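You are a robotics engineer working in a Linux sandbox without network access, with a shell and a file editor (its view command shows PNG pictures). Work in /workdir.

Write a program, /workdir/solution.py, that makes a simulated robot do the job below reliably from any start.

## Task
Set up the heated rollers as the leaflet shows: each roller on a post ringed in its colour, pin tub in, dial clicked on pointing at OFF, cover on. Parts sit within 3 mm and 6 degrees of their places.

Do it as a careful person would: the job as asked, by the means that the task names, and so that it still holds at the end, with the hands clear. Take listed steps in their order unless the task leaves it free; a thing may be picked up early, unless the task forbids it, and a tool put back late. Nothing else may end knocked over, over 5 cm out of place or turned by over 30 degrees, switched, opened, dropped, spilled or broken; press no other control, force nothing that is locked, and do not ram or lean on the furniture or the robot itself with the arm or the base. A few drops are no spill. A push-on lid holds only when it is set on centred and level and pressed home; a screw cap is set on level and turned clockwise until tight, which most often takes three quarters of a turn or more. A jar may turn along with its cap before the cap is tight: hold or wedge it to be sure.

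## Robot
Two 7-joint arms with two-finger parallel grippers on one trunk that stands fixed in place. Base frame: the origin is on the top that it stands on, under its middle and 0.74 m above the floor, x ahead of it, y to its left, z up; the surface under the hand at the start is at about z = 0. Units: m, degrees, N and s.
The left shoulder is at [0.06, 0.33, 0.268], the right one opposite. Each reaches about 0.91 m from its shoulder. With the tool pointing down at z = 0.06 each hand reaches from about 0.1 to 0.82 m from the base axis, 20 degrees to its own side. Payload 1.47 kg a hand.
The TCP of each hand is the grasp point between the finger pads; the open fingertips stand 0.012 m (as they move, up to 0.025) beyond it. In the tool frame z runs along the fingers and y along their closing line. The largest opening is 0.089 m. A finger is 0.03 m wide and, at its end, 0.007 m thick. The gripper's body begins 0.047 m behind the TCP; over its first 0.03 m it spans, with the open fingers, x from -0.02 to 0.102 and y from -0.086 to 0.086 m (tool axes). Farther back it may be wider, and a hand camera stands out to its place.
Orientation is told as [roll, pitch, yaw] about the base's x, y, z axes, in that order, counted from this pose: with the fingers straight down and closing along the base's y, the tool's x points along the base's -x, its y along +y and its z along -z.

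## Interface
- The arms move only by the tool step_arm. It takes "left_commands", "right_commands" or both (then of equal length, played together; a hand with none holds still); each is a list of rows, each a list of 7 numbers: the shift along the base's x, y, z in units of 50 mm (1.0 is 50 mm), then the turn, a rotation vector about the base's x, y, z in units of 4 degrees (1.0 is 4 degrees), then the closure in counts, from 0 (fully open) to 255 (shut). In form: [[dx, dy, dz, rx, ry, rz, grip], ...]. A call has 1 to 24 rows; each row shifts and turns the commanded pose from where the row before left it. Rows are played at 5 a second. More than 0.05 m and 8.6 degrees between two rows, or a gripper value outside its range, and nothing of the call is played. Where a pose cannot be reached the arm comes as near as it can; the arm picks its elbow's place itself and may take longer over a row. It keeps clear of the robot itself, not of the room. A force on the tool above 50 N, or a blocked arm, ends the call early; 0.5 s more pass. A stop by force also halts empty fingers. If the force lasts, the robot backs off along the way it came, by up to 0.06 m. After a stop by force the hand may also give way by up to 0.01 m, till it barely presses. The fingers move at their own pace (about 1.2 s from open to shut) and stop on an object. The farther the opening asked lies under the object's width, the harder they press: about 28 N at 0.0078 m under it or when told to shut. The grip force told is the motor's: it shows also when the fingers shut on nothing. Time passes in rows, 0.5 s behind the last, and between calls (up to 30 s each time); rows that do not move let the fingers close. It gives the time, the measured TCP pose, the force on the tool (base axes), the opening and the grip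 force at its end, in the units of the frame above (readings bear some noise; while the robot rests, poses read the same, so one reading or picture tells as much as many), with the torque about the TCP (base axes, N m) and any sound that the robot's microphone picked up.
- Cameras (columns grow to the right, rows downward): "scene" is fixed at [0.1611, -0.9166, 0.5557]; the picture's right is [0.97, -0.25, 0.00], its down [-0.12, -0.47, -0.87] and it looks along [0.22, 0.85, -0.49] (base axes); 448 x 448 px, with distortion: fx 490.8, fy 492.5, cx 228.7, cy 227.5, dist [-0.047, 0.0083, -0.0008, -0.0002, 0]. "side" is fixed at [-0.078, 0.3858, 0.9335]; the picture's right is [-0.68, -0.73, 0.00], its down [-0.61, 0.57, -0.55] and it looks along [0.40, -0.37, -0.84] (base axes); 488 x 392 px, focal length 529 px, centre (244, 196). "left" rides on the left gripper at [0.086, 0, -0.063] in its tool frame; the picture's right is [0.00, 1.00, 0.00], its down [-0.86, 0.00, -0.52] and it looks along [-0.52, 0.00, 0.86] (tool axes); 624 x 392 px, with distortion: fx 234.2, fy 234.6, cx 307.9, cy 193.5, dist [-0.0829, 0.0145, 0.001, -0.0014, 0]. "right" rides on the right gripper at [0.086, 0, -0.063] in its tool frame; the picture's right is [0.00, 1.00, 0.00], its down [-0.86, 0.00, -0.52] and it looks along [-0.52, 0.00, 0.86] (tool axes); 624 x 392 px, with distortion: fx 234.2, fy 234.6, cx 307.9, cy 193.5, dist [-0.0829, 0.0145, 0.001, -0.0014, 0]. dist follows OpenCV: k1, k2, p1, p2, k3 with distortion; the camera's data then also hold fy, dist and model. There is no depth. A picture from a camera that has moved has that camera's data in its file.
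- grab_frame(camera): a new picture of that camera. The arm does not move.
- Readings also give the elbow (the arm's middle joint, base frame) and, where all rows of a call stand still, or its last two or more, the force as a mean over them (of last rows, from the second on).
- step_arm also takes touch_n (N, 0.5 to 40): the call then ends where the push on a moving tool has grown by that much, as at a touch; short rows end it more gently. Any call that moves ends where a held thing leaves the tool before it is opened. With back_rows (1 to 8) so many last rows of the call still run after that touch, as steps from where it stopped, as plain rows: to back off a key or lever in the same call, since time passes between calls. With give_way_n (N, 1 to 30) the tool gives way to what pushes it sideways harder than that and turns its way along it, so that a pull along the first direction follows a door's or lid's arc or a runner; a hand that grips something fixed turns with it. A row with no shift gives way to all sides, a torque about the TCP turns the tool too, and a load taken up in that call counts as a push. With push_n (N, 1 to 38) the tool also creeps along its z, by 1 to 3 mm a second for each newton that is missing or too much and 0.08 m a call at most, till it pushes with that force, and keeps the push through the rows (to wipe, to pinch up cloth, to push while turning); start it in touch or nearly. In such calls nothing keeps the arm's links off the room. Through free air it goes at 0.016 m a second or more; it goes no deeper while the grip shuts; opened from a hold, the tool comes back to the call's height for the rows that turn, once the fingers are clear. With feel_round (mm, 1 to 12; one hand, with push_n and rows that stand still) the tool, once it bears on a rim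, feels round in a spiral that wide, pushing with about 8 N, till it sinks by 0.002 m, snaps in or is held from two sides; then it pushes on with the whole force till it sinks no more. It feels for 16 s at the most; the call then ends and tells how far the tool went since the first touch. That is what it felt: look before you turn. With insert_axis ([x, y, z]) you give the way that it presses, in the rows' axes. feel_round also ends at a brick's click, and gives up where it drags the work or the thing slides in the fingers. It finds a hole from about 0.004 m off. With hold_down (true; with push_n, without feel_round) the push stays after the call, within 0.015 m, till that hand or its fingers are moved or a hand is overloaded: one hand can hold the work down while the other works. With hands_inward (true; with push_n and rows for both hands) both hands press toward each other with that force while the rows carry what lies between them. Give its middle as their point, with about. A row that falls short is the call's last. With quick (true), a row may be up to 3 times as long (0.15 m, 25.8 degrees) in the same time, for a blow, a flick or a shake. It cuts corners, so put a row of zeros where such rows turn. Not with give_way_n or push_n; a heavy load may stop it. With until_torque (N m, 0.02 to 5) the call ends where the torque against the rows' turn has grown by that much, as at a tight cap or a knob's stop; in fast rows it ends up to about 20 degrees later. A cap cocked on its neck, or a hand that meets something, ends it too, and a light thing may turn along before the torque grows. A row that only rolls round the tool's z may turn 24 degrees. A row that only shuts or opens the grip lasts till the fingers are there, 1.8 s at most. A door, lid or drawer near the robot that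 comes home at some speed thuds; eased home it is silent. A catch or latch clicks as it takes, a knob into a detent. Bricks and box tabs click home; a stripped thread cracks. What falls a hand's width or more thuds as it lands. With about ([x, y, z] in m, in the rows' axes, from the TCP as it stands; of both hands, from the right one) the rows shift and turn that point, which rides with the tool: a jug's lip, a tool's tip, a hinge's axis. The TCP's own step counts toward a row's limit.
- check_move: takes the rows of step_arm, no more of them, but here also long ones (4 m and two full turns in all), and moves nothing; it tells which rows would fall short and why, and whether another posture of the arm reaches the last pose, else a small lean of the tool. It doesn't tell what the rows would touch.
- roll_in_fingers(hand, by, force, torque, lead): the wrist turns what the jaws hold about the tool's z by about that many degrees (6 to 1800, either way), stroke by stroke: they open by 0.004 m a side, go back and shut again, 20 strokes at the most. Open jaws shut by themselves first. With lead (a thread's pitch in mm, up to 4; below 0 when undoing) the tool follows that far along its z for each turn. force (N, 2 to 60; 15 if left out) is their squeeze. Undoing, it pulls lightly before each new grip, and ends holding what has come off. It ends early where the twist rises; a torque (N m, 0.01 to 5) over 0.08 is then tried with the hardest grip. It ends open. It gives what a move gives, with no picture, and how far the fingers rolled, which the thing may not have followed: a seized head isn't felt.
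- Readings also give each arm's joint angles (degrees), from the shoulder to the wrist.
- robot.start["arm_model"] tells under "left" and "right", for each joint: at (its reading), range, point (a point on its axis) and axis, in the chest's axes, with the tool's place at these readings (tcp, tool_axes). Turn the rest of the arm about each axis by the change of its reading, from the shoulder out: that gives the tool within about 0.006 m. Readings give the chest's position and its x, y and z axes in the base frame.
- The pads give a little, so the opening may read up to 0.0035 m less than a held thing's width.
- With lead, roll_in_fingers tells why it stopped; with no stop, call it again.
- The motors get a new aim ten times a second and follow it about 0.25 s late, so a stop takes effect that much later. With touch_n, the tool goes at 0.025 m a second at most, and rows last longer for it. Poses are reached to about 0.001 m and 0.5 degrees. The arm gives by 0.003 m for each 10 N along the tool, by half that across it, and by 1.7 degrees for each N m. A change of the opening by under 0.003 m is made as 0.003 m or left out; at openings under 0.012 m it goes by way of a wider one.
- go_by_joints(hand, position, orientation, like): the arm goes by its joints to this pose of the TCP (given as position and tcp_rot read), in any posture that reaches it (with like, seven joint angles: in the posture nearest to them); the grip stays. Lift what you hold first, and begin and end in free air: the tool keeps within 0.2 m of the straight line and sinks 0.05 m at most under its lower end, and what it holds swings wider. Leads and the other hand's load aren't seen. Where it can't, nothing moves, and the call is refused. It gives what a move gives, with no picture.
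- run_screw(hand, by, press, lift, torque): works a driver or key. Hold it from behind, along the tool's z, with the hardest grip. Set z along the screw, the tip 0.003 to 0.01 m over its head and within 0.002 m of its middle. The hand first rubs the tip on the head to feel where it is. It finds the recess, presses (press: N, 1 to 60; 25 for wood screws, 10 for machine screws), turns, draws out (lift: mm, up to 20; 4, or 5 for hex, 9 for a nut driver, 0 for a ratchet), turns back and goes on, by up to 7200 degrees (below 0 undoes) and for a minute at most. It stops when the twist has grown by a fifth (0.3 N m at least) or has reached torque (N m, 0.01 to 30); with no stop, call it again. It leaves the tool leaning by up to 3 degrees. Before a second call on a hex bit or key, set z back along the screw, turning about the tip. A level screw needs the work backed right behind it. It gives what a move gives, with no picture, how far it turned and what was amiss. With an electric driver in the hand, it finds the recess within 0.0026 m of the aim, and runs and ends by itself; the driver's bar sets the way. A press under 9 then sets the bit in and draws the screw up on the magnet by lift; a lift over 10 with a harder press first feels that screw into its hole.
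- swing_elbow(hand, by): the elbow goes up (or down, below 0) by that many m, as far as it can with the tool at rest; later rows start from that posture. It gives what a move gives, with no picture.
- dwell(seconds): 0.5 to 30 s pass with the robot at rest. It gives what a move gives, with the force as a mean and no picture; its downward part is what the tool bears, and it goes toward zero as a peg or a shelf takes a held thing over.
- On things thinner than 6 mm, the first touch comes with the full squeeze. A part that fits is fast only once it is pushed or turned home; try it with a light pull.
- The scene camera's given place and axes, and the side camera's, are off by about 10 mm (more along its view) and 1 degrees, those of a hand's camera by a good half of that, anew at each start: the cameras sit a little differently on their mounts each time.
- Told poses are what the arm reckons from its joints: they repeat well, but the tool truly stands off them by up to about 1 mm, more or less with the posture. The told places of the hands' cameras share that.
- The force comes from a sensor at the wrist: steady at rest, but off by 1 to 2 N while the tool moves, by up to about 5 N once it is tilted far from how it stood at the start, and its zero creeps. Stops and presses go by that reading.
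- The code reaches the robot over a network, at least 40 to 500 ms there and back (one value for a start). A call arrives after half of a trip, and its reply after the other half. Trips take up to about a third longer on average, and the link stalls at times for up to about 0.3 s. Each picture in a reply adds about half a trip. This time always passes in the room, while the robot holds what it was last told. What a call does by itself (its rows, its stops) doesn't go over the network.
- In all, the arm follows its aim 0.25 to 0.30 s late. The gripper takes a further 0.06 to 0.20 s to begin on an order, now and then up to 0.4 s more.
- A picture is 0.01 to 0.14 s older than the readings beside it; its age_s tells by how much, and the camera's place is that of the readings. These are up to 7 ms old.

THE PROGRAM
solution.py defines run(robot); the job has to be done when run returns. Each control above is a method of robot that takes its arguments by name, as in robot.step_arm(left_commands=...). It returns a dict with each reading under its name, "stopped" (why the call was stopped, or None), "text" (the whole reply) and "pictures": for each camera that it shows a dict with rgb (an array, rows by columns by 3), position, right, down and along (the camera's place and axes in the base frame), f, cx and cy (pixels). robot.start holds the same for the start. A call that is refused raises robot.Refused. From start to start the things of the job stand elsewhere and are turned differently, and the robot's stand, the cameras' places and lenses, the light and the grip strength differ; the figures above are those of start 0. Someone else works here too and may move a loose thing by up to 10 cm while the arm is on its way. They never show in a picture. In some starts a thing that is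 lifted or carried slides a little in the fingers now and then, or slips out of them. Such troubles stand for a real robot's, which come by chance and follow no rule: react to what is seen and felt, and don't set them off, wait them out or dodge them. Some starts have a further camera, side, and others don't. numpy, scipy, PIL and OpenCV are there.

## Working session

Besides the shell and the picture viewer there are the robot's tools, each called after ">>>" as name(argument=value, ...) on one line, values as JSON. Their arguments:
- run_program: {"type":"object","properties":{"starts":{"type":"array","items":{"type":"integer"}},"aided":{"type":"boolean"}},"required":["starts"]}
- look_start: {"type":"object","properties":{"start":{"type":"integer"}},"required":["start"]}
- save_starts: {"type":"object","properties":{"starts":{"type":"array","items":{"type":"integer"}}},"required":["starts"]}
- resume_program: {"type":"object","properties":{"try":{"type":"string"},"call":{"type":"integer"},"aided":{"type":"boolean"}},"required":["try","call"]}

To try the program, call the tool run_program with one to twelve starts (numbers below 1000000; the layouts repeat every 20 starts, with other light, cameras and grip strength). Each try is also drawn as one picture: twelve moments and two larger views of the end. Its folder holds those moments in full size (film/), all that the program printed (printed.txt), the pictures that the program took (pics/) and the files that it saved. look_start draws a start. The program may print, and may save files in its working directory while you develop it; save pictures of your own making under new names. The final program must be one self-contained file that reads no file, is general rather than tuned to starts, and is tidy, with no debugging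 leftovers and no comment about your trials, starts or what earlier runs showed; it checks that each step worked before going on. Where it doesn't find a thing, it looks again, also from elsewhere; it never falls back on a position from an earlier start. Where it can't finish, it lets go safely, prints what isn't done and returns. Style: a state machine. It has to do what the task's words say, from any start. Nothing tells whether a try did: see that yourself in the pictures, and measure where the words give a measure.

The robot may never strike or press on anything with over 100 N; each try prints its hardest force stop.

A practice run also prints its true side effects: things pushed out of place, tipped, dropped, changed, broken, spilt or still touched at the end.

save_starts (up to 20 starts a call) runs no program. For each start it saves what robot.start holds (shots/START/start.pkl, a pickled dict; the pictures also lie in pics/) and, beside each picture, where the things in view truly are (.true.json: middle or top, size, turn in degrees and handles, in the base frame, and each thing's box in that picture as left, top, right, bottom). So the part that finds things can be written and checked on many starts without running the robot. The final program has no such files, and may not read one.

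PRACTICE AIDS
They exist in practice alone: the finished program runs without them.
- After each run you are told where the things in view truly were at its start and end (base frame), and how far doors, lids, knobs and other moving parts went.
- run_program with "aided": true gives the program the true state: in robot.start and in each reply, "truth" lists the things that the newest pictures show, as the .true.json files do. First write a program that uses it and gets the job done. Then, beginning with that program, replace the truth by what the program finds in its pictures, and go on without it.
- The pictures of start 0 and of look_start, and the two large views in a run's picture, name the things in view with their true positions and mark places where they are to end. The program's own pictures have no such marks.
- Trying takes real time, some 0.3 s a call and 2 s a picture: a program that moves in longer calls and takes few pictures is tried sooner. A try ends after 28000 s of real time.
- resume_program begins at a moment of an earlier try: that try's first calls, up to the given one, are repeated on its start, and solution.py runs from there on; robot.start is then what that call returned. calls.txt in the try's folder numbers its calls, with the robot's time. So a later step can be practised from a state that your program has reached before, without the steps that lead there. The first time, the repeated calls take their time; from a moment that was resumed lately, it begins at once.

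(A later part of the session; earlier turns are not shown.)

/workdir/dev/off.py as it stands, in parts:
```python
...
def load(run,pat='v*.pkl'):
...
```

>>> run_program(starts=[102,105,107,116,111,118], aided=true)

```text
start 102: the program ran to its end; ended at 1672 s after 995 calls; force stops 0; side effects: none; picture: runs/020_start102/film.png
truly, at the start (base frame, m): roller heater middle [0.283, -0.063, 0.051], turned 167.0 degrees; pink hair roller middle [0.422, 0.35, 0.042], turned -90.0 degrees; pink hair roller middle [0.358, 0.191, 0.042], turned 14.0 degrees; pink hair roller middle [0.188, 0.397, 0.019], turned 72.0 degrees; purple hair roller middle [0.437, 0.283, 0.042], turned -135.0 degrees; purple hair roller middle [0.422, 0.152, 0.042], turned -90.0 degrees; purple hair roller middle [0.294, 0.329, 0.042], turned -150.0 degrees; purple hair roller middle [0.184, 0.145, 0.016], turned -89.0 degrees; teal hair roller middle [0.422, 0.218, 0.042], turned -90.0 degrees; teal hair roller middle [0.319, 0.388, 0.04], turned -92.0 degrees; teal hair roller middle [0.371, 0.138, 0.042], turned 26.0 degrees; teal hair roller middle [0.325, 0.262, 0.042], turned -50.0 degrees; pin tub middle [0.233, -0.279, 0.033], turned -97.0 degrees; roller cover middle [0.392, -0.394, 0.065], turned -91.0 degrees; heat dial middle [0.258, -0.42, 0.017], turned 53.0 degrees; pink t-shirt middle [0.388, 0.531, 0.048], its own corners (two of the hem, then the upper outer ends) [[0.38, 0.625, 0.008], [0.407, 0.521, 0.006], [0.259, 0.611, 0.016], [0.448, 0.6, 0.005]], the middle of its top edge [0.356, 0.42, 0.008], 12% lying open
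truly, at the end (base frame, m): roller heater middle [0.283, -0.063, 0.051], turned 167.0 degrees; pink hair roller middle [0.311, -0.127, 0.084], turned 144.0 degrees; pink hair roller middle [0.38, -0.143, 0.084], turned 8.0 degrees; pink hair roller middle [0.174, 0.378, 0.019], turned 32.0 degrees; purple hair roller middle [0.406, -0.089, 0.084], turned 152.0 degrees; purple hair roller middle [0.297, -0.065, 0.084], turned -100.0 degrees; purple hair roller middle [0.352, -0.077, 0.084], turned 148.0 degrees; purple hair roller middle [0.242, -0.052, 0.084], turned -72.0 degrees; teal hair roller middle [0.364, -0.023, 0.084], turned -111.0 degrees; teal hair roller middle [0.255, 0.003, 0.084], turned -15.0 degrees; teal hair roller middle [0.419, -0.035, 0.084], turned -6.0 degrees; teal hair roller middle [0.31, -0.01, 0.084], turned -87.0 degrees; pin tub middle [0.233, -0.279, 0.033], turned -97.0 degrees; roller cover middle [0.392, -0.394, 0.065], turned -91.0 degrees; heat dial middle [0.258, -0.42, 0.017], turned 53.0 degrees; pink t-shirt middle [0.361, 0.508, 0.047], its own corners (two of the hem, then the upper outer ends) [[0.354, 0.604, 0.008], [0.382, 0.499, 0.006], [0.23, 0.587, 0.017], [0.422, 0.579, 0.005]], the middle of its top edge [0.329, 0.398, 0.008], 12% lying open
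approach: the pink roller is no longer where it was
choose_harder: no pink roller can be reached
choose_harder: no pink roller can be reached
choose_harder: no pink roller can be reached
choose_harder: no pink roller can be reached
choose_harder: no pink roller can be reached
choose_harder: no pink roller can be reached
choose_harder: no pink roller can be reached
choose_harder: no pink roller can be reached
choose_harder: no pink roller can be reached
choose_harder: no pink roller can be reached
choose_harder: no pink roller can be reached
choose_harder: no pink roller can be reached
choose_harder: no pink roller can be reached
choose_harder: no pink roller can be reached
Not done: pink roller, pin tub, dial, cover

start 105: the program ran to its end; ended at 938 s after 580 calls; force stops 0; side effects: none; picture: runs/020_start105/film.png
truly, at the start (base frame, m): roller heater middle [0.282, -0.145, 0.051], turned -7.0 degrees; pink hair roller middle [0.422, 0.3, 0.042], turned -90.0 degrees; pink hair roller middle [0.374, 0.164, 0.042], turned -94.0 degrees; pink hair roller middle [0.191, 0.33, 0.019], turned 69.0 degrees; purple hair roller middle [0.491, 0.232, 0.016], turned -90.0 degrees; purple hair roller middle [0.492, 0.115, 0.016], turned -89.0 degrees; purple hair roller middle [0.246, 0.247, 0.042], turned 17.0 degrees; purple hair roller middle [0.136, 0.15, 0.034], turned -85.0 degrees; teal hair roller middle [0.422, 0.168, 0.042], turned -90.0 degrees; teal hair roller middle [0.306, 0.273, 0.042], turned -18.0 degrees; teal hair roller middle [0.314, 0.09, 0.042], turned -156.0 degrees; teal hair roller middle [0.314, 0.222, 0.042], turned 87.0 degrees; pin tub middle [0.245, -0.381, 0.033], turned -90.0 degrees; roller cover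 middle [0.399, -0.451, 0.065], turned -90.0 degrees; heat dial middle [0.211, -0.551, 0.015], turned 90.0 degrees; roller set leaflet middle [0.61, -0.125, 0.133], turned -90.0 degrees
truly, at the end (base frame, m): roller heater middle [0.282, -0.145, 0.051], turned -7.0 degrees; pink hair roller middle [0.178, -0.075, 0.084], turned 141.0 degrees; pink hair roller middle [0.248, -0.084, 0.084], turned -109.0 degrees; pink hair roller middle [0.318, -0.093, 0.084], turned 26.0 degrees; purple hair roller middle [0.268, -0.146, 0.084], turned 63.0 degrees; purple hair roller middle [0.324, -0.153, 0.084], turned 133.0 degrees; purple hair roller middle [0.213, -0.138, 0.084], turned -29.0 degrees; purple hair roller middle [0.157, -0.131, 0.084], turned -27.0 degrees; teal hair roller middle [0.261, -0.201, 0.084], turned -96.0 degrees; teal hair roller middle [0.206, -0.194, 0.084], turned -73.0 degrees; teal hair roller middle [0.15, -0.186, 0.084], turned 146.0 degrees; teal hair roller middle [0.317, -0.209, 0.084], turned 98.0 degrees; pin tub middle [0.412, -0.11, 0.067], turned -78.0 degrees; roller cover middle [0.241, -0.14, 0.099], turned -7.0 degrees; heat dial middle [0.399, -0.211, 0.051], turned -8.0 degrees; pink t-shirt middle [0.388, 0.481, 0.048], its own corners (two of the hem, then the upper outer ends) [[0.38, 0.575, 0.008], [0.407, 0.471, 0.006], [0.259, 0.561, 0.016], [0.448, 0.55, 0.005]], the middle of its top edge [0.356, 0.37, 0.008], 12% lying open
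The heated rollers are set up.

start 107: the program ran to its end; ended at 678 s after 506 calls; force stops 0; side effects: none; picture: runs/020_start107/film.png
truly, at the start (base frame, m): roller heater middle [0.256, 0.04, 0.051], turned -90.0 degrees; pink hair roller middle [0.422, 0.45, 0.042], turned -90.0 degrees; pink hair roller middle [0.34, 0.318, 0.042], turned -90.0 degrees; pink hair roller middle [0.273, 0.435, 0.042], turned -92.0 degrees; purple hair roller middle [0.429, 0.395, 0.042], turned -173.0 degrees; purple hair roller middle [0.427, 0.23, 0.042], turned 20.0 degrees; purple hair roller middle [0.258, 0.384, 0.042], turned -90.0 degrees; purple hair roller middle [0.125, 0.251, 0.034], turned -55.0 degrees; teal hair roller middle [0.398, 0.333, 0.042], turned -81.0 degrees; teal hair roller middle [0.34, 0.45, 0.042], turned -90.0 degrees; teal hair roller middle [0.346, 0.273, 0.042], turned 86.0 degrees; teal hair roller middle [0.35, 0.388, 0.042], turned 127.0 degrees; pin tub middle [0.208, -0.186, 0.031], turned -110.0 degrees; roller cover middle [0.399, -0.301, 0.065], turned -90.0 degrees; heat dial middle [0.26, -0.365, 0.017], turned -164.0 degrees; roller set leaflet middle [0.602, 0.06, 0.133], turned -85.0 degrees
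truly, at the end (base frame, m): roller heater middle [0.256, 0.04, 0.051], turned -90.0 degrees; pink hair roller middle [0.311, 0.082, 0.084], turned -168.0 degrees; pink hair roller middle [0.313, 0.012, 0.084], turned -170.0 degrees; pink hair roller middle [0.311, 0.153, 0.084], turned -129.0 degrees; purple hair roller middle [0.254, 0.054, 0.084], turned 70.0 degrees; purple hair roller middle [0.253, 0.11, 0.084], turned -42.0 degrees; purple hair roller middle [0.255, -0.002, 0.084], turned -92.0 degrees; purple hair roller middle [0.253, 0.166, 0.084], turned 1.0 degrees; teal hair roller middle [0.198, -0.003, 0.084], turned 152.0 degrees; teal hair roller middle [0.198, 0.053, 0.084], turned -169.0 degrees; teal hair roller middle [0.196, 0.166, 0.084], turned 133.0 degrees; teal hair roller middle [0.198, 0.109, 0.084], turned 52.0 degrees; pin tub middle [0.309, -0.083, 0.067], turned -170.0 degrees; roller cover middle [0.256, 0.081, 0.099], turned -90.0 degrees; heat dial middle [0.207, -0.084, 0.051], turned -87.0 degrees; pink t-shirt middle [0.388, 0.631, 0.048], its own corners (two of the hem, then the upper outer ends) [[0.379, 0.725, 0.008], [0.407, 0.621, 0.006], [0.259, 0.712, 0.016], [0.447, 0.7, 0.005]], the middle of its top edge [0.355, 0.521, 0.008], 12% lying open
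The heated rollers are set up.

start 116: the program ran to its end; ended at 833 s after 538 calls; force stops 0; side effects: none; picture: runs/020_start116/film.png
truly, at the start (base frame, m): roller heater middle [0.296, 0.022, 0.051], turned -83.0 degrees; pink hair roller middle [0.339, 0.456, 0.042], turned 99.0 degrees; pink hair roller middle [0.29, 0.318, 0.042], turned -90.0 degrees; pink hair roller middle [0.208, 0.45, 0.042], turned -90.0 degrees; purple hair roller middle [0.389, 0.375, 0.042], turned 97.0 degrees; purple hair roller middle [0.372, 0.252, 0.042], turned -90.0 degrees; purple hair roller middle [0.208, 0.384, 0.042], turned -90.0 degrees; purple hair roller middle [0.048, 0.244, 0.034], turned 50.0 degrees; teal hair roller middle [0.372, 0.318, 0.042], turned -90.0 degrees; teal hair roller middle [0.264, 0.449, 0.042], turned 55.0 degrees; teal hair roller middle [0.309, 0.233, 0.042], turned 149.0 degrees; teal hair roller middle [0.275, 0.399, 0.042], turned 16.0 degrees; pin tub middle [0.195, -0.231, 0.033], turned -90.0 degrees; roller cover middle [0.349, -0.301, 0.065], turned -90.0 degrees; heat dial middle [0.172, -0.404, 0.017], turned 149.0 degrees; lid board middle [0.307, -0.301, 0.004], turned -90.0 degrees
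truly, at the end (base frame, m): roller heater middle [0.296, 0.022, 0.051], turned -83.0 degrees; pink hair roller middle [0.346, 0.07, 0.084], turned 8.0 degrees; pink hair roller middle [0.354, 0.001, 0.084], turned -132.0 degrees; pink hair roller middle [0.338, 0.14, 0.084], turned -152.0 degrees; purple hair roller middle [0.279, 0.148, 0.084], turned 45.0 degrees; purple hair roller middle [0.286, 0.092, 0.084], turned -71.0 degrees; purple hair roller middle [0.292, 0.035, 0.084], turned -101.0 degrees; purple hair roller middle [0.299, -0.02, 0.084], turned 45.0 degrees; teal hair roller middle [0.243, -0.027, 0.084], turned -107.0 degrees; teal hair roller middle [0.223, 0.14, 0.084], turned -13.0 degrees; teal hair roller middle [0.23, 0.085, 0.084], turned 94.0 degrees; teal hair roller middle [0.236, 0.029, 0.084], turned -60.0 degrees; pin tub middle [0.362, -0.094, 0.067], turned -95.0 degrees; roller cover middle [0.291, 0.063, 0.099], turned -83.0 degrees; heat dial middle [0.261, -0.107, 0.051], turned -84.0 degrees; pink t-shirt middle [0.338, 0.631, 0.048], its own corners (two of the hem, then the upper outer ends) [[0.329, 0.725, 0.008], [0.357, 0.621, 0.006], [0.209, 0.712, 0.016], [0.397, 0.7, 0.005]], the middle of its top edge [0.305, 0.521, 0.008], 12% lying open
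The heated rollers are set up.

start 111: the program ran to its end; ended at 669 s after 481 calls; force stops 0; side effects: none; picture: runs/020_start111/film.png
truly, at the start (base frame, m): roller heater middle [0.295, -0.092, 0.051], turned -14.0 degrees; pink hair roller middle [0.422, 0.35, 0.042], turned -90.0 degrees; pink hair roller middle [0.36, 0.218, 0.042], turned -73.0 degrees; pink hair roller middle [0.258, 0.35, 0.042], turned -90.0 degrees; purple hair roller middle [0.398, 0.281, 0.042], turned -120.0 degrees; purple hair roller middle [0.44, 0.142, 0.042], turned 90.0 degrees; purple hair roller middle [0.183, 0.291, 0.016], turned 88.0 degrees; purple hair roller middle [0.265, 0.184, 0.042], turned -86.0 degrees; teal hair roller middle [0.45, 0.22, 0.042], turned -118.0 degrees; teal hair roller middle [0.342, 0.335, 0.042], turned -99.0 degrees; teal hair roller middle [0.351, 0.09, 0.012], turned -3.0 degrees; teal hair roller middle [0.333, 0.276, 0.042], turned -138.0 degrees; pin tub middle [0.254, -0.286, 0.033], turned -11.0 degrees; roller cover middle [0.429, -0.414, 0.065], turned 9.0 degrees; heat dial middle [0.252, -0.367, 0.017], turned -91.0 degrees; roller set leaflet middle [0.61, -0.075, 0.133], turned -90.0 degrees
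truly, at the end (base frame, m): roller heater middle [0.295, -0.092, 0.051], turned -14.0 degrees; pink hair roller middle [0.2, -0.011, 0.084], turned 129.0 degrees; pink hair roller middle [0.335, -0.045, 0.084], turned -95.0 degrees; pink hair roller middle [0.267, -0.028, 0.084], turned -136.0 degrees; purple hair roller middle [0.172, -0.064, 0.084], turned 172.0 degrees; purple hair roller middle [0.226, -0.077, 0.084], turned 19.0 degrees; purple hair roller middle [0.183, 0.291, 0.016], turned 88.0 degrees; purple hair roller middle [0.281, -0.091, 0.084], turned -69.0 degrees; teal hair roller middle [0.212, -0.131, 0.084], turned 146.0 degrees; teal hair roller middle [0.267, -0.145, 0.084], turned 178.0 degrees; teal hair roller middle [0.388, 0.179, 0.02], turned -89.0 degrees; teal hair roller middle [0.322, -0.159, 0.084], turned -134.0 degrees; pin tub middle [0.254, -0.286, 0.033], turned -11.0 degrees; roller cover middle [0.429, -0.414, 0.065], turned 9.0 degrees; heat dial middle [0.252, -0.367, 0.017], turned -91.0 degrees; pink t-shirt middle [0.388, 0.531, 0.048], its own corners (two of the hem, then the upper outer ends) [[0.379, 0.625, 0.008], [0.407, 0.521, 0.006], [0.259, 0.612, 0.016], [0.447, 0.6, 0.005]], the middle of its top edge [0.355, 0.421, 0.008], 12% lying open
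insert: the teal roller does not go home
examine: the left arm was stopped on its way (stopped (left hand): the arm was blocked (hand on the robot's body); the commanded pose is now the measured one)
recover: the left hand did not arrive (None)
recover: the left hand did not arrive (None)
recover: the left hand did not arrive (None)
recover: the left hand did not arrive (None)
recover: the left hand did not arrive (None)
recover: the left hand did not arrive (None)
recover: the left hand did not arrive (None)
recover: the left hand did not arrive (None)
recover: the left hand did not arrive (None)
recover: the left hand did not arrive (None)
recover: the left hand did not arrive (None)
recover: the left hand did not arrive (None)
recover: the left hand did not arrive (None)
finish: the left hand did not arrive (None)
Not done: purple roller, teal roller, pin tub, dial, cover

start 118: the program ran to its end; ended at 884 s after 601 calls; force stops 1, the hardest at 50 N; side effects: none; picture: runs/020_start118/film.png
truly, at the start (base frame, m): roller heater middle [0.278, 0.033, 0.051], turned 158.0 degrees; pink hair roller middle [0.448, 0.436, 0.042], turned -15.0 degrees; pink hair roller middle [0.316, 0.337, 0.042], turned 87.0 degrees; pink hair roller middle [0.276, 0.467, 0.042], turned 153.0 degrees; purple hair roller middle [0.422, 0.384, 0.042], turned -90.0 degrees; purple hair roller middle [0.422, 0.252, 0.042], turned -90.0 degrees; purple hair roller middle [0.258, 0.384, 0.042], turned -90.0 degrees; purple hair roller middle [0.187, 0.284, 0.016], turned -84.0 degrees; teal hair roller middle [0.422, 0.318, 0.042], turned -90.0 degrees; teal hair roller middle [0.34, 0.45, 0.042], turned -90.0 degrees; teal hair roller middle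 [0.31, 0.188, 0.012], turned -177.0 degrees; teal hair roller middle [0.35, 0.393, 0.042], turned 38.0 degrees; pin tub middle [0.26, -0.179, 0.033], turned 171.0 degrees; roller cover middle [0.399, -0.301, 0.065], turned -90.0 degrees; heat dial middle [0.232, -0.271, 0.017], turned 164.0 degrees; pink t-shirt middle [0.388, 0.631, 0.048], its own corners (two of the hem, then the upper outer ends) [[0.38, 0.725, 0.008], [0.407, 0.621, 0.006], [0.259, 0.711, 0.016], [0.448, 0.7, 0.005]], the middle of its top edge [0.356, 0.52, 0.008], 12% lying open
truly, at the end (base frame, m): roller heater middle [0.278, 0.033, 0.051], turned 159.0 degrees; pink hair roller middle [0.362, -0.061, 0.084], turned -22.0 degrees; pink hair roller middle [0.231, -0.009, 0.084], turned 78.0 degrees; pink hair roller middle [0.296, -0.035, 0.084], turned 151.0 degrees; purple hair roller middle [0.396, -0.012, 0.084], turned -95.0 degrees; purple hair roller middle [0.291, 0.029, 0.084], turned -97.0 degrees; purple hair roller middle [0.343, 0.009, 0.084], turned -145.0 degrees; purple hair roller middle [0.239, 0.05, 0.084], turned 73.0 degrees; teal hair roller middle [0.312, 0.082, 0.084], turned -94.0 degrees; teal hair roller middle [0.416, 0.041, 0.084], turned -89.0 degrees; teal hair roller middle [0.26, 0.102, 0.084], turned 178.0 degrees; teal hair roller middle [0.364, 0.061, 0.084], turned 23.0 degrees; roller cover middle [0.318, 0.017, 0.099], turned -21.0 degrees; heat dial middle [0.18, 0.124, 0.051], turned 158.0 degrees; pink t-shirt middle [0.388, 0.631, 0.048], its own corners (two of the hem, then the upper outer ends) [[0.38, 0.725, 0.008], [0.407, 0.621, 0.006], [0.259, 0.711, 0.016], [0.448, 0.7, 0.005]], the middle of its top edge [0.356, 0.52, 0.008], 12%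 lying open; blue scarf middle [0.369, -0.529, 0.027], its own corners [[0.435, -0.459, 0.004], [0.279, -0.467, 0.004], [0.283, -0.576, 0.004], [0.465, -0.604, 0.006]], 28% lying open
carry: the right arm was stopped on its way (stopped (right hand): the force on the tool passed its limit at 50 N (the readings are from after the stop); the commanded pose is now the measured one)
The heated rollers are set up.
```

```bash
cd /workdir/dev; for r in 102 105 107 116 111 118; do echo == $r; grep "END\|TROUBLE\|SLIDE\|SHUN\|REFUSED" ../runs/020_start$r/log.txt | cut -c1-200 | head -14; done; grep -n "PLAN\|FOUND" ../runs/020_start102/log.txt | cut -c1-250 | head -30
```

```text
== 102
[514] TROUBLE the pink roller is no longer where it was
[600] TROUBLE no pink roller can be reached
[678] TROUBLE no pink roller can be reached
[767] TROUBLE no pink roller can be reached
[851] TROUBLE no pink roller can be reached
[928] TROUBLE no pink roller can be reached
[1006] TROUBLE no pink roller can be reached
[1083] TROUBLE no pink roller can be reached
[1160] TROUBLE no pink roller can be reached
[1241] TROUBLE no pink roller can be reached
[1322] TROUBLE no pink roller can be reached
[1405] TROUBLE no pink roller can be reached
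[1495] TROUBLE no pink roller can be reached
[1585] TROUBLE no pink roller can be reached
== 105
[763] TRUEHOLD pin  before [-0.4 -0.1 11.7] after [-0.7 -0.4  0.4] tilt true 15 before 0 after 15 SLIDE
[814] TRUEHOLD dial before [-1.  -0.5 -1. ] after [ 0.2 -0.4 -0.6] tilt true 6 before 0 after 0 SLIDE
[818] TRUEHOLD dial before [-0.2  0.3 -0.6] after [ 0.  -0.1 -0.4] tilt true 6 before 0 after 0 SLIDE
[937] END pink 0.3/0/0 | pink 0.9/0/0 | pink 1.5/0/0 | purp 0.8/0/0 | purp 1.2/0/0 | purp 1.1/0/0 | purp 1.3/0/0 | teal 0.9/0/0 | teal 1.5/0/0 | teal 0.9/0/0 | teal 1.8/0/0 | pin  1.5/0/0 | dial 1.6/0
== 107
[124] TRUEHOLD pink before [-1.4  0.4  3.1] after [-0.1  0.6 -0.6] tilt true 1 before 0 after 0 SLIDE
[230] TRUEHOLD purp before [ 0.3 -1.9 -2.1] after [ 0.4 -1.6 -2.2] tilt true 2 before 0 after 0 SLIDE
[677] END pink 0.1/0/0 | pink 1.2/0/0 | pink 1.2/0/0 | purp 0.5/0/0 | purp 0.6/0/0 | purp 0.5/0/0 | purp 0.8/0/0 | teal 0.9/0/0 | teal 1.2/0/0 | teal 1.0/0/0 | teal 1.1/0/0 | pin  0.4/0/0 | dial 0.6/0
== 116
[600] TRUEHOLD purp before [-0.6  0.6  2.6] after [-1.6 -0.1  2. ] tilt true 1 before 0 after 0 SLIDE
[831] END pink 0.4/0/0 | pink 1.0/0/0 | pink 1.0/0/0 | purp 0.7/0/0 | purp 0.5/0/0 | purp 1.2/0/0 | purp 0.6/0/0 | teal 0.6/0/0 | teal 0.1/0/0 | teal 0.8/0/0 | teal 0.9/0/0 | pin  0.5/0/0 | dial 0.9/0
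== 111
[460] REFUSED go_by_joints {'hand': 'right', 'position': [0.13970247505542632, -0.11882357187849792, 0.24329179081424462], 'orientation': [2.087239009710433e-15, -75.0, 1.0135210873146898], 'like': [1
[460] REFUSED go_by_joints {'hand': 'right', 'position': [0.13970247505542632, -0.11882357187849792, 0.24329179081424462], 'orientation': [2.087239009710433e-15, -75.0, 1.0135210873146898], 'like': [1
[460] REFUSED go_by_joints {'hand': 'right', 'position': [-0.010916446238069089, -0.11693527846600832, 0.19396421369661315], 'orientation': [-20.98380502998808, -33.22380273192203, -9.416159435147486]
[460] REFUSED go_by_joints {'hand': 'right', 'position': [0.11700406478797942, -0.2691314409611685, 0.15515418341737575], 'orientation': [-41.52006284275263, -47.410854856336236, -23.460434013139707],
[460] REFUSED go_by_joints {'hand': 'right', 'position': [0.049633908747433064, -0.2604547348358359, 0.16876748641958705], 'orientation': [-44.05379729858823, -47.28637727544153, 8.874002132635793], '
[460] REFUSED go_by_joints {'hand': 'right', 'position': [0.07380137667526994, -0.1838148731793902, 0.16536062473660235], 'orientation': [-10.258585867545493, -46.481024500647074, -4.551621033843262],
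[460] REFUSED go_by_joints {'hand': 'right', 'position': [-0.03339115649677615, -0.16590745127284906, 0.2207071824945942], 'orientation': [-0.9040241591399495, -40.87068630266928, 10.714611565206436],
[460] REFUSED go_by_joints {'hand': 'right', 'position': [0.04150945365601233, -0.29031100205701166, 0.18451558503912258], 'orientation': [-44.601694486829615, -43.20055140434097, -22.701793547954253]
[460] REFUSED go_by_joints {'hand': 'right', 'position': [0.05675903870003745, -0.0840460465608331, 0.13316293742295948], 'orientation': [-3.9275851235852097, -60.97689844795469, 25.293798628483273], 
[460] SHUN
[460] REFUSED go_by_joints {'hand': 'right', 'position': [0.14044378386923387, -0.12377579033532142, 0.24329179081424462], 'orientation': [-1.5902773407317584e-15, -75.0, 16.0135210873147], 'like': [1
[460] REFUSED go_by_joints {'hand': 'right', 'position': [-0.012251897808159384, -0.1581373587263651, 0.18232938345597388], 'orientation': [-24.04960291332535, -38.19638824214041, 2.1548581044802604],
[470] TRUEHOLD teal before [ 4.  -1.  -7.1] after [ 8.  -0.9 -7.5] tilt true 3 before 0 after 9 SLIDE
[487] TRUEHOLD teal before [ 7.3 -0.5 -6.6] after [ 7.7 -0.3 -6.4] tilt true 7 before 0 after 0 SLIDE
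== 118
[329] REFUSED go_by_joints {'hand': 'left', 'position': [0.04358152242118235, 0.08672670970984397, 0.21983852193027065], 'orientation': [17.085253241384333, -21.300880618439944, 19.776144381068796], '
[396] TRUEHOLD teal before [ 1.8 -2.4 -0.6] after [ 1.6 -2.2 -0.6] tilt true 1 before 0 after 0 SLIDE
[471] TRUEHOLD teal before [ 0.2 -0.3 -1.9] after [ 0.4 -0.1 -1.9] tilt true 3 before 0 after 0 SLIDE
[577] TROUBLE the right arm was stopped on its way (stopped (right hand): the force on the tool passed its limit at 50 N (the readings are from after the stop); the commanded pose is now the measured 
[591] TRUEHOLD purp before [-1.1  0.2 -3.1] after [ 3.5 -0.4 -2.1] tilt true 6 before 0 after 8 SLIDE
[884] END pink 1.0/0/0 | pink 1.3/0/0 | pink 1.0/0/0 | purp 1.0/0/0 | purp 1.4/0/0 | purp 1.4/0/0 | purp 1.1/0/0 | teal 0.9/0/0 | teal 0.9/0/0 | teal 0.7/0/0 | teal 0.5/0/0 | pin  0.9/0/0 | dial 1.7/0
57:[79] FOUND [('pink', [0.423, 0.349, 0.008], 0, np.True_), ('pink', [0.358, 0.19, 0.008], 0, np.True_), ('pink', [0.221, 0.385, 0.019], 90, np.False_), ('purp', [0.295, 0.328, 0.008], 0, np.True_), ('purp', [0.219, 0.146, 0.016], 90, np.False_), ('
59:[79] PLAN pink roller [0.3583 0.1898 0.008 ] tilt 0 left phi 0 cost 0.5 seat  [ 25. -27.   0. 144.   0.  64. -57.]
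100:[144] PLAN pink roller [0.4225 0.3487 0.008 ] tilt 0 left phi 0 cost 0.5 seat  [ -3. -20.   0. 138.   0.  62. -41.]
146:[189] PLAN purple roller [0.4375 0.2818 0.008 ] tilt 0 left phi 0 cost 0.8 seat  [  7. -17.  -0. 135.   0.  62. -37.]
187:[228] PLAN purple roller [0.2945 0.3278 0.0079] tilt 0 left phi 15 cost 1.4 seat  [  -9.  -38.   -0.  149.    9.   81. -143.]
227:[266] PLAN purple roller [0.4225 0.1506 0.008 ] tilt 0 left phi 0 cost 0.4 seat  [  26.  -12.   -0.  130.    0.   62. -142.]
273:[305] PLAN purple roller [0.2177 0.1463 0.016 ] tilt 90 left phi -45 cost 5.9 seat  [147. -57. -31. 167. -54. 106. 145.]
313:[347] PLAN teal roller [0.3713 0.1368 0.008 ] tilt 0 left phi 0 cost 0.7 seat  [ 32. -20.   0. 137.   0.  62. 124.]
354:[382] PLAN teal roller [0.4225 0.2168 0.008 ] tilt 0 left phi 0 cost 0.5 seat  [ 17. -17.  -0. 135.   0.  62. 130.]
394:[418] PLAN teal roller [0.3254 0.2608 0.008 ] tilt 0 left phi 0 cost 1.0 seat  [ 15. -40.   0. 152.   0.  68. 145.]
434:[452] PLAN teal roller [0.3191 0.381  0.0065] tilt 11 right phi 45 cost 4.7 seat  [ 73.  36.  -7.  79.  27.  35. -37.]
478:[501] PLAN pink roller [0.2198 0.3859 0.019 ] tilt 90 left phi 90 cost 9.0 (array([0.424, 0.24 , 0.027]), 90)  [ -66.  -25.   35.  143. -164.  -59.  -59.]
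535:[576] FOUND [('pink', [0.192, 0.347, 0.019], 90, np.False_), ('pin ', [0.233, -0.28, 0.008], 0, np.True_), ('dial', [0.258, -0.42, 0.008], 0, np.True_), ('cove', [0.392, -0.395, 0.008], 0, True)]
590:[658] FOUND [('pink', [0.192, 0.348, 0.019], 90, np.True_), ('pin ', [0.233, -0.28, 0.008], 0, np.True_), ('dial', [0.258, -0.42, 0.008], 0, np.True_), ('cove', [0.393, -0.395, 0.008], 0, True)]
638:[739] FOUND [('pink', [0.192, 0.348, 0.019], 90, np.False_), ('pin ', [0.234, -0.28, 0.008], 0, np.True_), ('dial', [0.259, -0.42, 0.008], 0, np.True_), ('cove', [0.393, -0.395, 0.008], 0, True)]
695:[825] FOUND [('pink', [0.192, 0.348, 0.019], 90, np.False_), ('pin ', [0.233, -0.28, 0.008], 0, np.True_), ('dial', [0.258, -0.421, 0.008], 0, np.True_), ('cove', [0.392, -0.394, 0.008], 0, True)]
750:[909] FOUND [('pink', [0.192, 0.348, 0.019], 90, np.True_), ('pin ', [0.233, -0.28, 0.008], 0, np.True_), ('dial', [0.258, -0.42, 0.008], 0, np.True_), ('cove', [0.393, -0.395, 0.008], 0, True)]
798:[987] FOUND [('pink', [0.192, 0.348, 0.019], 90, np.True_), ('pin ', [0.234, -0.28, 0.008], 0, np.True_), ('dial', [0.259, -0.42, 0.008], 0, np.True_), ('cove', [0.393, -0.395, 0.008], 0, True)]
846:[1059] FOUND [('pink', [0.192, 0.348, 0.019], 90, np.False_), ('pin ', [0.233, -0.28, 0.008], 0, np.True_), ('dial', [0.258, -0.421, 0.008], 0, np.True_), ('cove', [0.392, -0.395, 0.008], 0, True)]
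901:[1136] FOUND [('pink', [0.192, 0.348, 0.019], 90, np.False_), ('pin ', [0.233, -0.28, 0.008], 0, np.True_), ('dial', [0.258, -0.42, 0.008], 0, np.True_), ('cove', [0.392, -0.395, 0.008], 0, True)]
956:[1220] FOUND [('pink', [0.192, 0.347, 0.019], 90, np.False_), ('pin ', [0.233, -0.28, 0.008], 0, np.True_), ('dial', [0.258, -0.42, 0.008], 0, np.True_), ('cove', [0.393, -0.395, 0.008], 0, True)]
1011:[1301] FOUND [('pink', [0.192, 0.348, 0.019], 90, np.False_), ('pin ', [0.233, -0.28, 0.008], 0, np.True_), ('dial', [0.258, -0.42, 0.008], 0, np.True_), ('cove', [0.393, -0.395, 0.008], 0, True)]
1066:[1382] FOUND [('pink', [0.192, 0.348, 0.019], 90, np.False_), ('pin ', [0.233, -0.28, 0.008], 0, np.True_), ('dial', [0.258, -0.42, 0.008], 0, np.True_), ('cove', [0.392, -0.395, 0.008], 0, True)]
1121:[1468] FOUND [('pink', [0.192, 0.347, 0.019], 90, np.False_), ('pin ', [0.233, -0.28, 0.008], 0, np.True_), ('dial', [0.258, -0.42, 0.008], 0, np.True_), ('cove', [0.392, -0.396, 0.008], 0, True)]
1176:[1560] FOUND [('pink', [0.192, 0.347, 0.019], 90, np.False_), ('pin ', [0.233, -0.28, 0.008], 0, np.True_), ('dial', [0.258, -0.42, 0.008], 0, np.True_), ('cove', [0.392, -0.395, 0.008], 0, True)]
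1231:[1651] FOUND [('pink', [0.192, 0.347, 0.019], 90, np.True_), ('pin ', [0.233, -0.28, 0.008], 0, np.True_), ('dial', [0.258, -0.42, 0.008], 0, np.True_), ('cove', [0.393, -0.394, 0.008], 0, True)]
```

View /workdir/runs/020_start102/film.png

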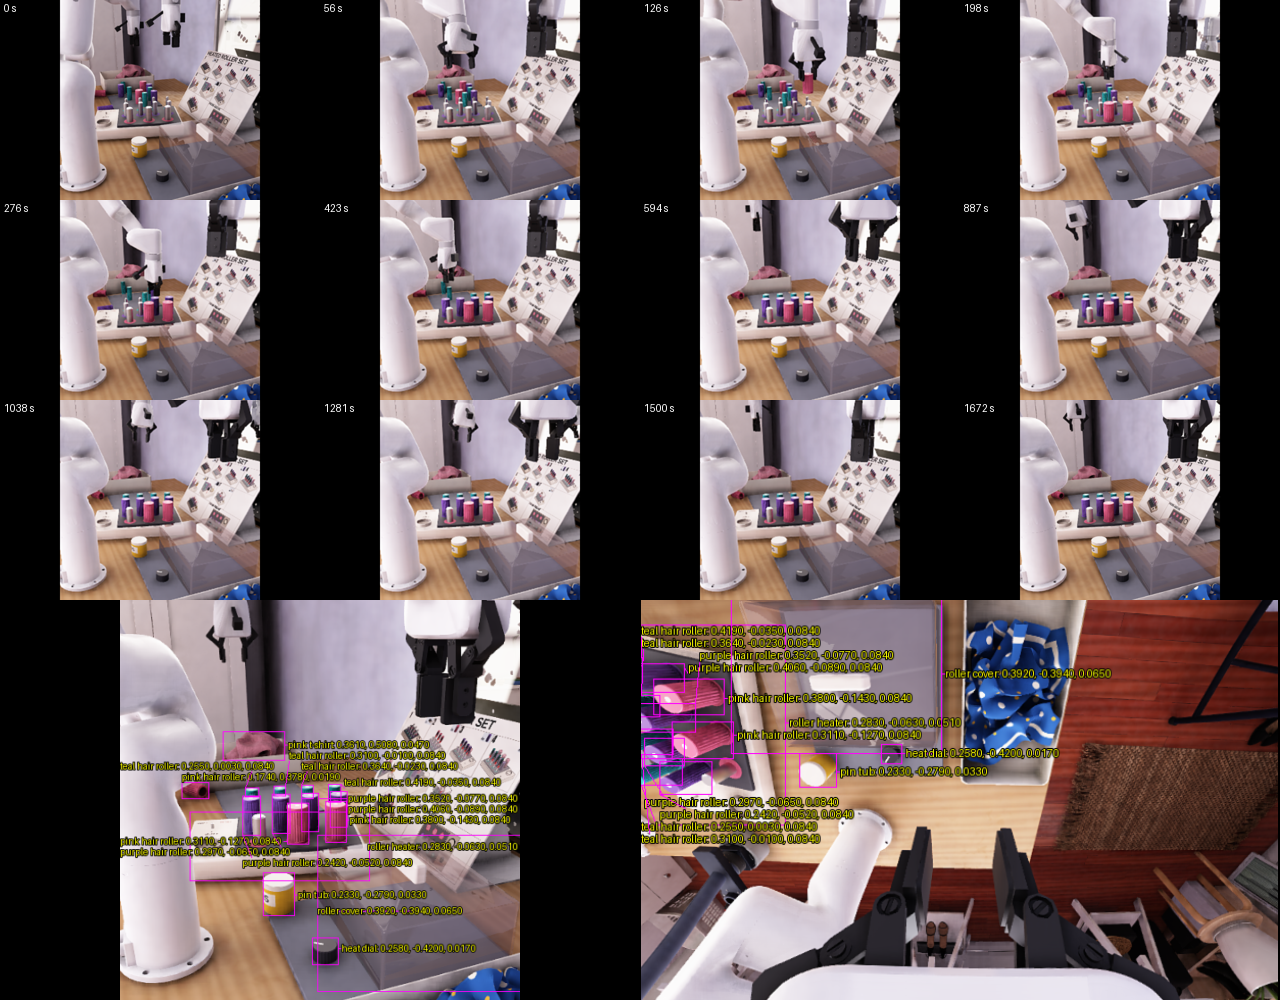

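```bash
cd /workdir/dev; export OMP_NUM_THREADS=1; W=260 ./lg 020_start102 495 530 'xxx'; python - <<'E'
import pickle,glob
last=None
for f in sorted(glob.glob('/workdir/runs/020_start102/t*.pkl')):
    T=pickle.load(open(f,'rb'))
    s=[t['centre'] for t in T if 'shirt' in t['name']]
    if s and s!=last: print(f[-8:],s); last=s
E
```

```text
[495]   step r 1  [0.2759, -0.0013, 0.1172] [-0.1, 45.1, -13.0] F [1.1, 2.0, 0.7] w 0.0346   
[496]   step r 5  [0.2755, -0.0021, 0.168] [-0.1, 45.1, -13.0] F [1.0, 1.7, 1.2] w 0.0346   
[497]   step r 1  [0.2755, -0.0022, 0.1816] [-0.1, 45.1, -13.0] F [1.3, 2.0, 0.8] w 0.0346   
[498] LOOK 60 right look
[498] seated? teal roller sup 1.00 [36] True [ 0.4496 -0.2149  1.6747] [  0.0008   0.0021 -14.8468]
[498] STATE choose s077
[498] STATE choose_harder s078
[501]   go_b r 0  [0.3289, -0.5504, 0.36] [0.1, 0.0, -135.0] F [-0.3, -0.1, 0.3] w 0.0346 [-37, -25, -2, 119, -1, 85, -84]  {'like_off': 2.3}
[501] PLAN pink roller [0.2198 0.3859 0.019 ] tilt 90 left phi 90 cost 9.0 (array([0.424, 0.24 , 0.027]), 90)  [ -66.  -25.   35.  143. -164.  -59.  -59.]
[501] STATE approach s079
[505]   step l 1  [0.3304, 0.55, 0.36] [-0.2, 0.0, -0.1] F [-0.6, -1.0, 0.0] w 0.0483   
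[507]   go_b l 0  [0.4259, 0.6816, 0.4578] [1.6, 61.5, -103.0] F [-0.6, -1.0, -0.3] w 0.0483 [-47, -24, 11, 127, -55, 38, 74]  {'like_off': 1.2}
[509]   go_b l 0  [0.4756, 0.439, 0.2775] [-33.6, -34.6, 66.0] F [-0.4, -1.1, 0.1] w 0.0483 [-60, -25, 28, 137, -128, -27, -14]  {'like_off': 0.5}
[511]   go_b l 0  [0.2595, 0.3964, 0.1928] [0.1, -0.1, -17.6] F [-0.2, -1.5, 0.0] w 0.0483 [-63, -24, 34, 142, -165, -59, -58]  {'like_off': 2.7}
[513]   step l 5  [0.1869, 0.397, 0.0877] [0.3, 0.1, -17.5] F [-1.0, 1.7, 5.2] w 0.0518   
[514] LOOK 61 left look
[514] refit sup 0.17 [60] [ -0.1916 -11.6054   0.0047] [ 0.0009  0.0026 -1.7381] ev -0.3
[514] TROUBLE the pink roller is no longer where it was
[514] STATE recover s080
[517]   step l 1  [0.1882, 0.3979, 0.0894] [0.6, 0.1, -17.6] F [-0.2, 0.8, 5.5] w 0.0557   
[519]   step l 5  [0.1921, 0.3937, 0.1363] [0.0, 0.0, -17.6] F [-0.6, -0.9, 0.0] w 0.0515   
[520]   step l 3  [0.2601, 0.3934, 0.1774] [-0.1, 0.1, -17.6] F [-0.6, -0.7, -0.5] w 0.0515   
[520] STATE survey s081
[523]   go_b l 0  [0.4815, 0.1319, 0.4474] [-66.6, 31.1, 101.7] F [-0.6, -1.2, 0.0] w 0.0515 [15, -37, 12, 142, -66, 21, 23]  {'like_off': 0.9}
[525]   go_b l 0  [0.3027, 0.0746, 0.3678] [12.8, 25.4, -174.5] F [-0.5, -0.5, 0.0] w 0.0515 [52, -45, 2, 140, -15, 60, 61]  {'like_off': 2.5}
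[525] LOOK 62 left look
t001.pkl [[0.388, 0.531, 0.048]]
t067.pkl [[0.361, 0.508, 0.047]]
```

```bash
cd /workdir/dev; export OMP_NUM_THREADS=1; python - <<'E'
import pickle,glob
last=None
for f in sorted(glob.glob('/workdir/runs/020_start102/t*.pkl'))[:70]:
    T=pickle.load(open(f,'rb'))
    s=[(t['centre'],t['yaw']) for t in T if 'pink hair' in t['name'] and t['centre'][2]<0.025]
    if s: print(f[-7:-4],s,end='; ')
E
echo; W=200 ./lg 020_start102 450 480 'xxx'; cat sh.py
```

```text
001 [([0.188, 0.397, 0.019], 72.0)]; 002 [([0.188, 0.397, 0.019], 72.0)]; 003 [([0.188, 0.397, 0.019], 72.0)]; 004 [([0.188, 0.397, 0.019], 72.0)]; 005 [([0.188, 0.397, 0.019], 72.0)]; 006 [([0.188, 0.397, 0.019], 72.0)]; 007 [([0.188, 0.397, 0.019], 72.0)]; 008 [([0.188, 0.397, 0.019], 72.0)]; 009 [([0.188, 0.397, 0.019], 72.0)]; 010 [([0.188, 0.397, 0.019], 72.0)]; 011 [([0.188, 0.397, 0.019], 72.0)]; 012 [([0.188, 0.397, 0.019], 72.0)]; 013 [([0.188, 0.397, 0.019], 72.0)]; 014 [([0.188, 0.397, 0.019], 72.0)]; 015 [([0.188, 0.397, 0.019], 72.0)]; 016 [([0.188, 0.397, 0.019], 72.0)]; 017 [([0.188, 0.397, 0.019], 72.0)]; 018 [([0.188, 0.397, 0.019], 72.0)]; 019 [([0.188, 0.397, 0.019], 72.0)]; 020 [([0.188, 0.397, 0.019], 72.0)]; 021 [([0.188, 0.397, 0.019], 72.0)]; 022 [([0.188, 0.397, 0.019], 72.0)]; 023 [([0.188, 0.397, 0.019], 72.0)]; 024 [([0.188, 0.397, 0.019], 72.0)]; 025 [([0.188, 0.397, 0.019], 72.0)]; 026 [([0.188, 0.397, 0.019], 72.0)]; 027 [([0.188, 0.397, 0.019], 72.0)]; 028 [([0.188, 0.397, 0.019], 72.0)]; 029 [([0.188, 0.397, 0.019], 72.0)]; 030 [([0.188, 0.397, 0.019], 72.0)]; 031 [([0.188, 0.397, 0.019], 72.0)]; 032 [([0.188, 0.397, 0.019], 72.0)]; 033 [([0.188, 0.397, 0.019], 72.0)]; 034 [([0.188, 0.397, 0.019], 72.0)]; 035 [([0.188, 0.397, 0.019], 72.0)]; 036 [([0.188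, 0.397, 0.019], 72.0)]; 037 [([0.188, 0.397, 0.019], 72.0)]; 038 [([0.188, 0.397, 0.019], 72.0)]; 039 [([0.188, 0.397, 0.019], 72.0)]; 040 [([0.188, 0.397, 0.019], 72.0)]; 041 [([0.188, 0.397, 0.019], 72.0)]; 042 [([0.188, 0.397, 0.019], 72.0)]; 043 [([0.188, 0.397, 0.019], 72.0)]; 044 [([0.188, 0.397, 0.019], 72.0)]; 045 [([0.188, 0.397, 0.019], 72.0)]; 046 [([0.188, 0.397, 0.019], 72.0)]; 047 [([0.188, 0.397, 0.019], 72.0)]; 048 [([0.188, 0.397, 0.019], 72.0)]; 049 [([0.188, 0.397, 0.019], 72.0)]; 050 [([0.188, 0.397, 0.019], 72.0)]; 051 [([0.188, 0.397, 0.019], 72.0)]; 052 [([0.188, 0.397, 0.019], 72.0)]; 053 [([0.188, 0.397, 0.019], 72.0)]; 054 [([0.188, 0.397, 0.019], 72.0)]; 055 [([0.188, 0.397, 0.019], 72.0)]; 056 [([0.188, 0.397, 0.019], 72.0)]; 057 [([0.188, 0.397, 0.019], 72.0)]; 058 [([0.188, 0.397, 0.019], 72.0)]; 059 [([0.188, 0.397, 0.019], 72.0)]; 060 [([0.188, 0.397, 0.019], 72.0)]; 061 [([0.174, 0.378, 0.019], 32.0)]; 062 [([0.174, 0.378, 0.019], 32.0)]; 063 [([0.174, 0.378, 0.019], 32.0)]; 064 [([0.174, 0.378, 0.019], 32.0)]; 065 [([0.174, 0.378, 0.019], 32.0)]; 066 [([0.174, 0.378, 0.019], 32.0)]; 067 [([0.174, 0.378, 0.019], 32.0)]; 068 [([0.174, 0.378, 0.019], 32.0)]; 069 [([0.174, 0.378, 0.019], 32.0)]; 070 [([0.174, 0.378, 0.019], 32.0)]; 
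[451]   step l 5  [0.3106, -0.011, 0.1696] [-0.2, -0.6, -88.0] F [-0.3, -0.6, -0.2] w 0.0346   
[452]   step l 1  [0.3106, -0.011, 0.178] [-0.3, -0.6, -88.0] F [-0.2, -0.7, -0.3] w 0.0346   
[452] LOOK 56 left look
[452] seated? teal roller sup 1.00 [35] True [ 0.5977 -0.6676  0.239 ] [   0.0021    0.0009 -108.8296]
[452] STATE choose s070
[452] PLAN teal roller [0.3191 0.381  0.0065] tilt 11 right phi 45 cost 4.7 seat  [ 73.  36.  -7.  79.  27.  35. -37.]
[452] STATE approach s071
[460]   go_b l 0  [0.3301, 0.5504, 0.3604] [-0.2, -0.1, 0.0] F [-0.2, -0.7, 0.1] w 0.0346 [-39, -25, 0, 119, 0, 86, 141]  {'like_off': 0.2}
[463]   go_b r 0  [0.4573, -0.2024, 0.3353] [0.2, -0.2, -146.6] F [-0.3, 0.2, 0.0] w 0.0346 [18, -12, 0, 112, 0, 80, -16]  {'like_off': 0.3}
[466]   go_b r 0  [0.3197, 0.3748, 0.2302] [-0.2, 34.0, -92.3] F [1.1, 0.0, 0.0] w 0.0346 [73, 36, -7, 79, 27, 35, -37]  {'like_off': 0.4}
[468]   step r 4  [0.3182, 0.375, 0.1272] [0.3, 33.8, -91.9] F [1.2, -0.2, 0.2] w 0.0346   
[469] LOOK 57 right look
[469] refit sup 0.96 [56] [ 0.6459 -0.0467 -0.3793] [ 0.2022 -0.3193  0.0608] ev 1.4
[469] STATE grasp s072
[470]   step r 1  [0.319, 0.3744, 0.1286] [0.5, 34.3, -91.7] F [1.1, -0.2, 0.2] w 0.0346   
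[473]   step r 13 {'touch_n': 4} [0.3185, 0.3746, 0.0774] [0.5, 34.3, -91.8] F [1.2, -0.2, 0.1] w 0.0346   
[474]   step r 1  [0.3188, 0.3745, 0.0778] [0.0, 34.5, -92.1] F [1.7, -0.8, 0.7] w 0.025   
[476]   step r 5  [0.3189, 0.3741, 0.1281] [-0.1, 34.4, -92.1] F [1.2, -0.4, -0.2] w 0.025   
[477]   step r 4  [0.3191, 0.374, 0.2283] [-0.2, 34.0, -92.2] F [1.2, -0.2, -0.3] w 0.025   
[477] STATE carry s073
[480]   go_b r 0  [0.2997, 0.0118, 0.3361] [-0.1, 0.1, -36.7] F [-0.3, 0.0, -0.1] w 0.025 [54, -12, 1, 112, 0, 80, -89]  {'like_off': 1.1}
from off import *
run=sys.argv[1]; ims=[]
for n in sys.argv[2:]:
    d=pickle.load(open(f'/workdir/runs/{run}/w{int(n):03d}.pkl','rb')); im=d['pic']['rgb'][...,::-1].copy(); cv2.putText(im,n,(5,20),0,0.6,(0,255,0),2); ims.append(im)
while len(ims)%2: ims.append(ims[0]*0)
cv2.imwrite('/workdir/view/a.png',np.vstack([np.hstack(ims[i:i+2]) for i in range(0,len(ims),2)]))
```

```bash
cd /workdir/dev; export OMP_NUM_THREADS=1; ls ../runs/020_start102 | grep -v pkl; ls ../runs/020_start102/film; python sh.py 020_start102 15 61 67 68
```

```text
calls.txt
film
film.png
log.txt
pics
printed.txt
solution.py
00_0s.png
01_56s.png
02_126s.png
03_198s.png
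04_276s.png
05_423s.png
06_594s.png
07_887s.png
08_1038s.png
09_1281s.png
10_1500s.png
11_1672s.png
```

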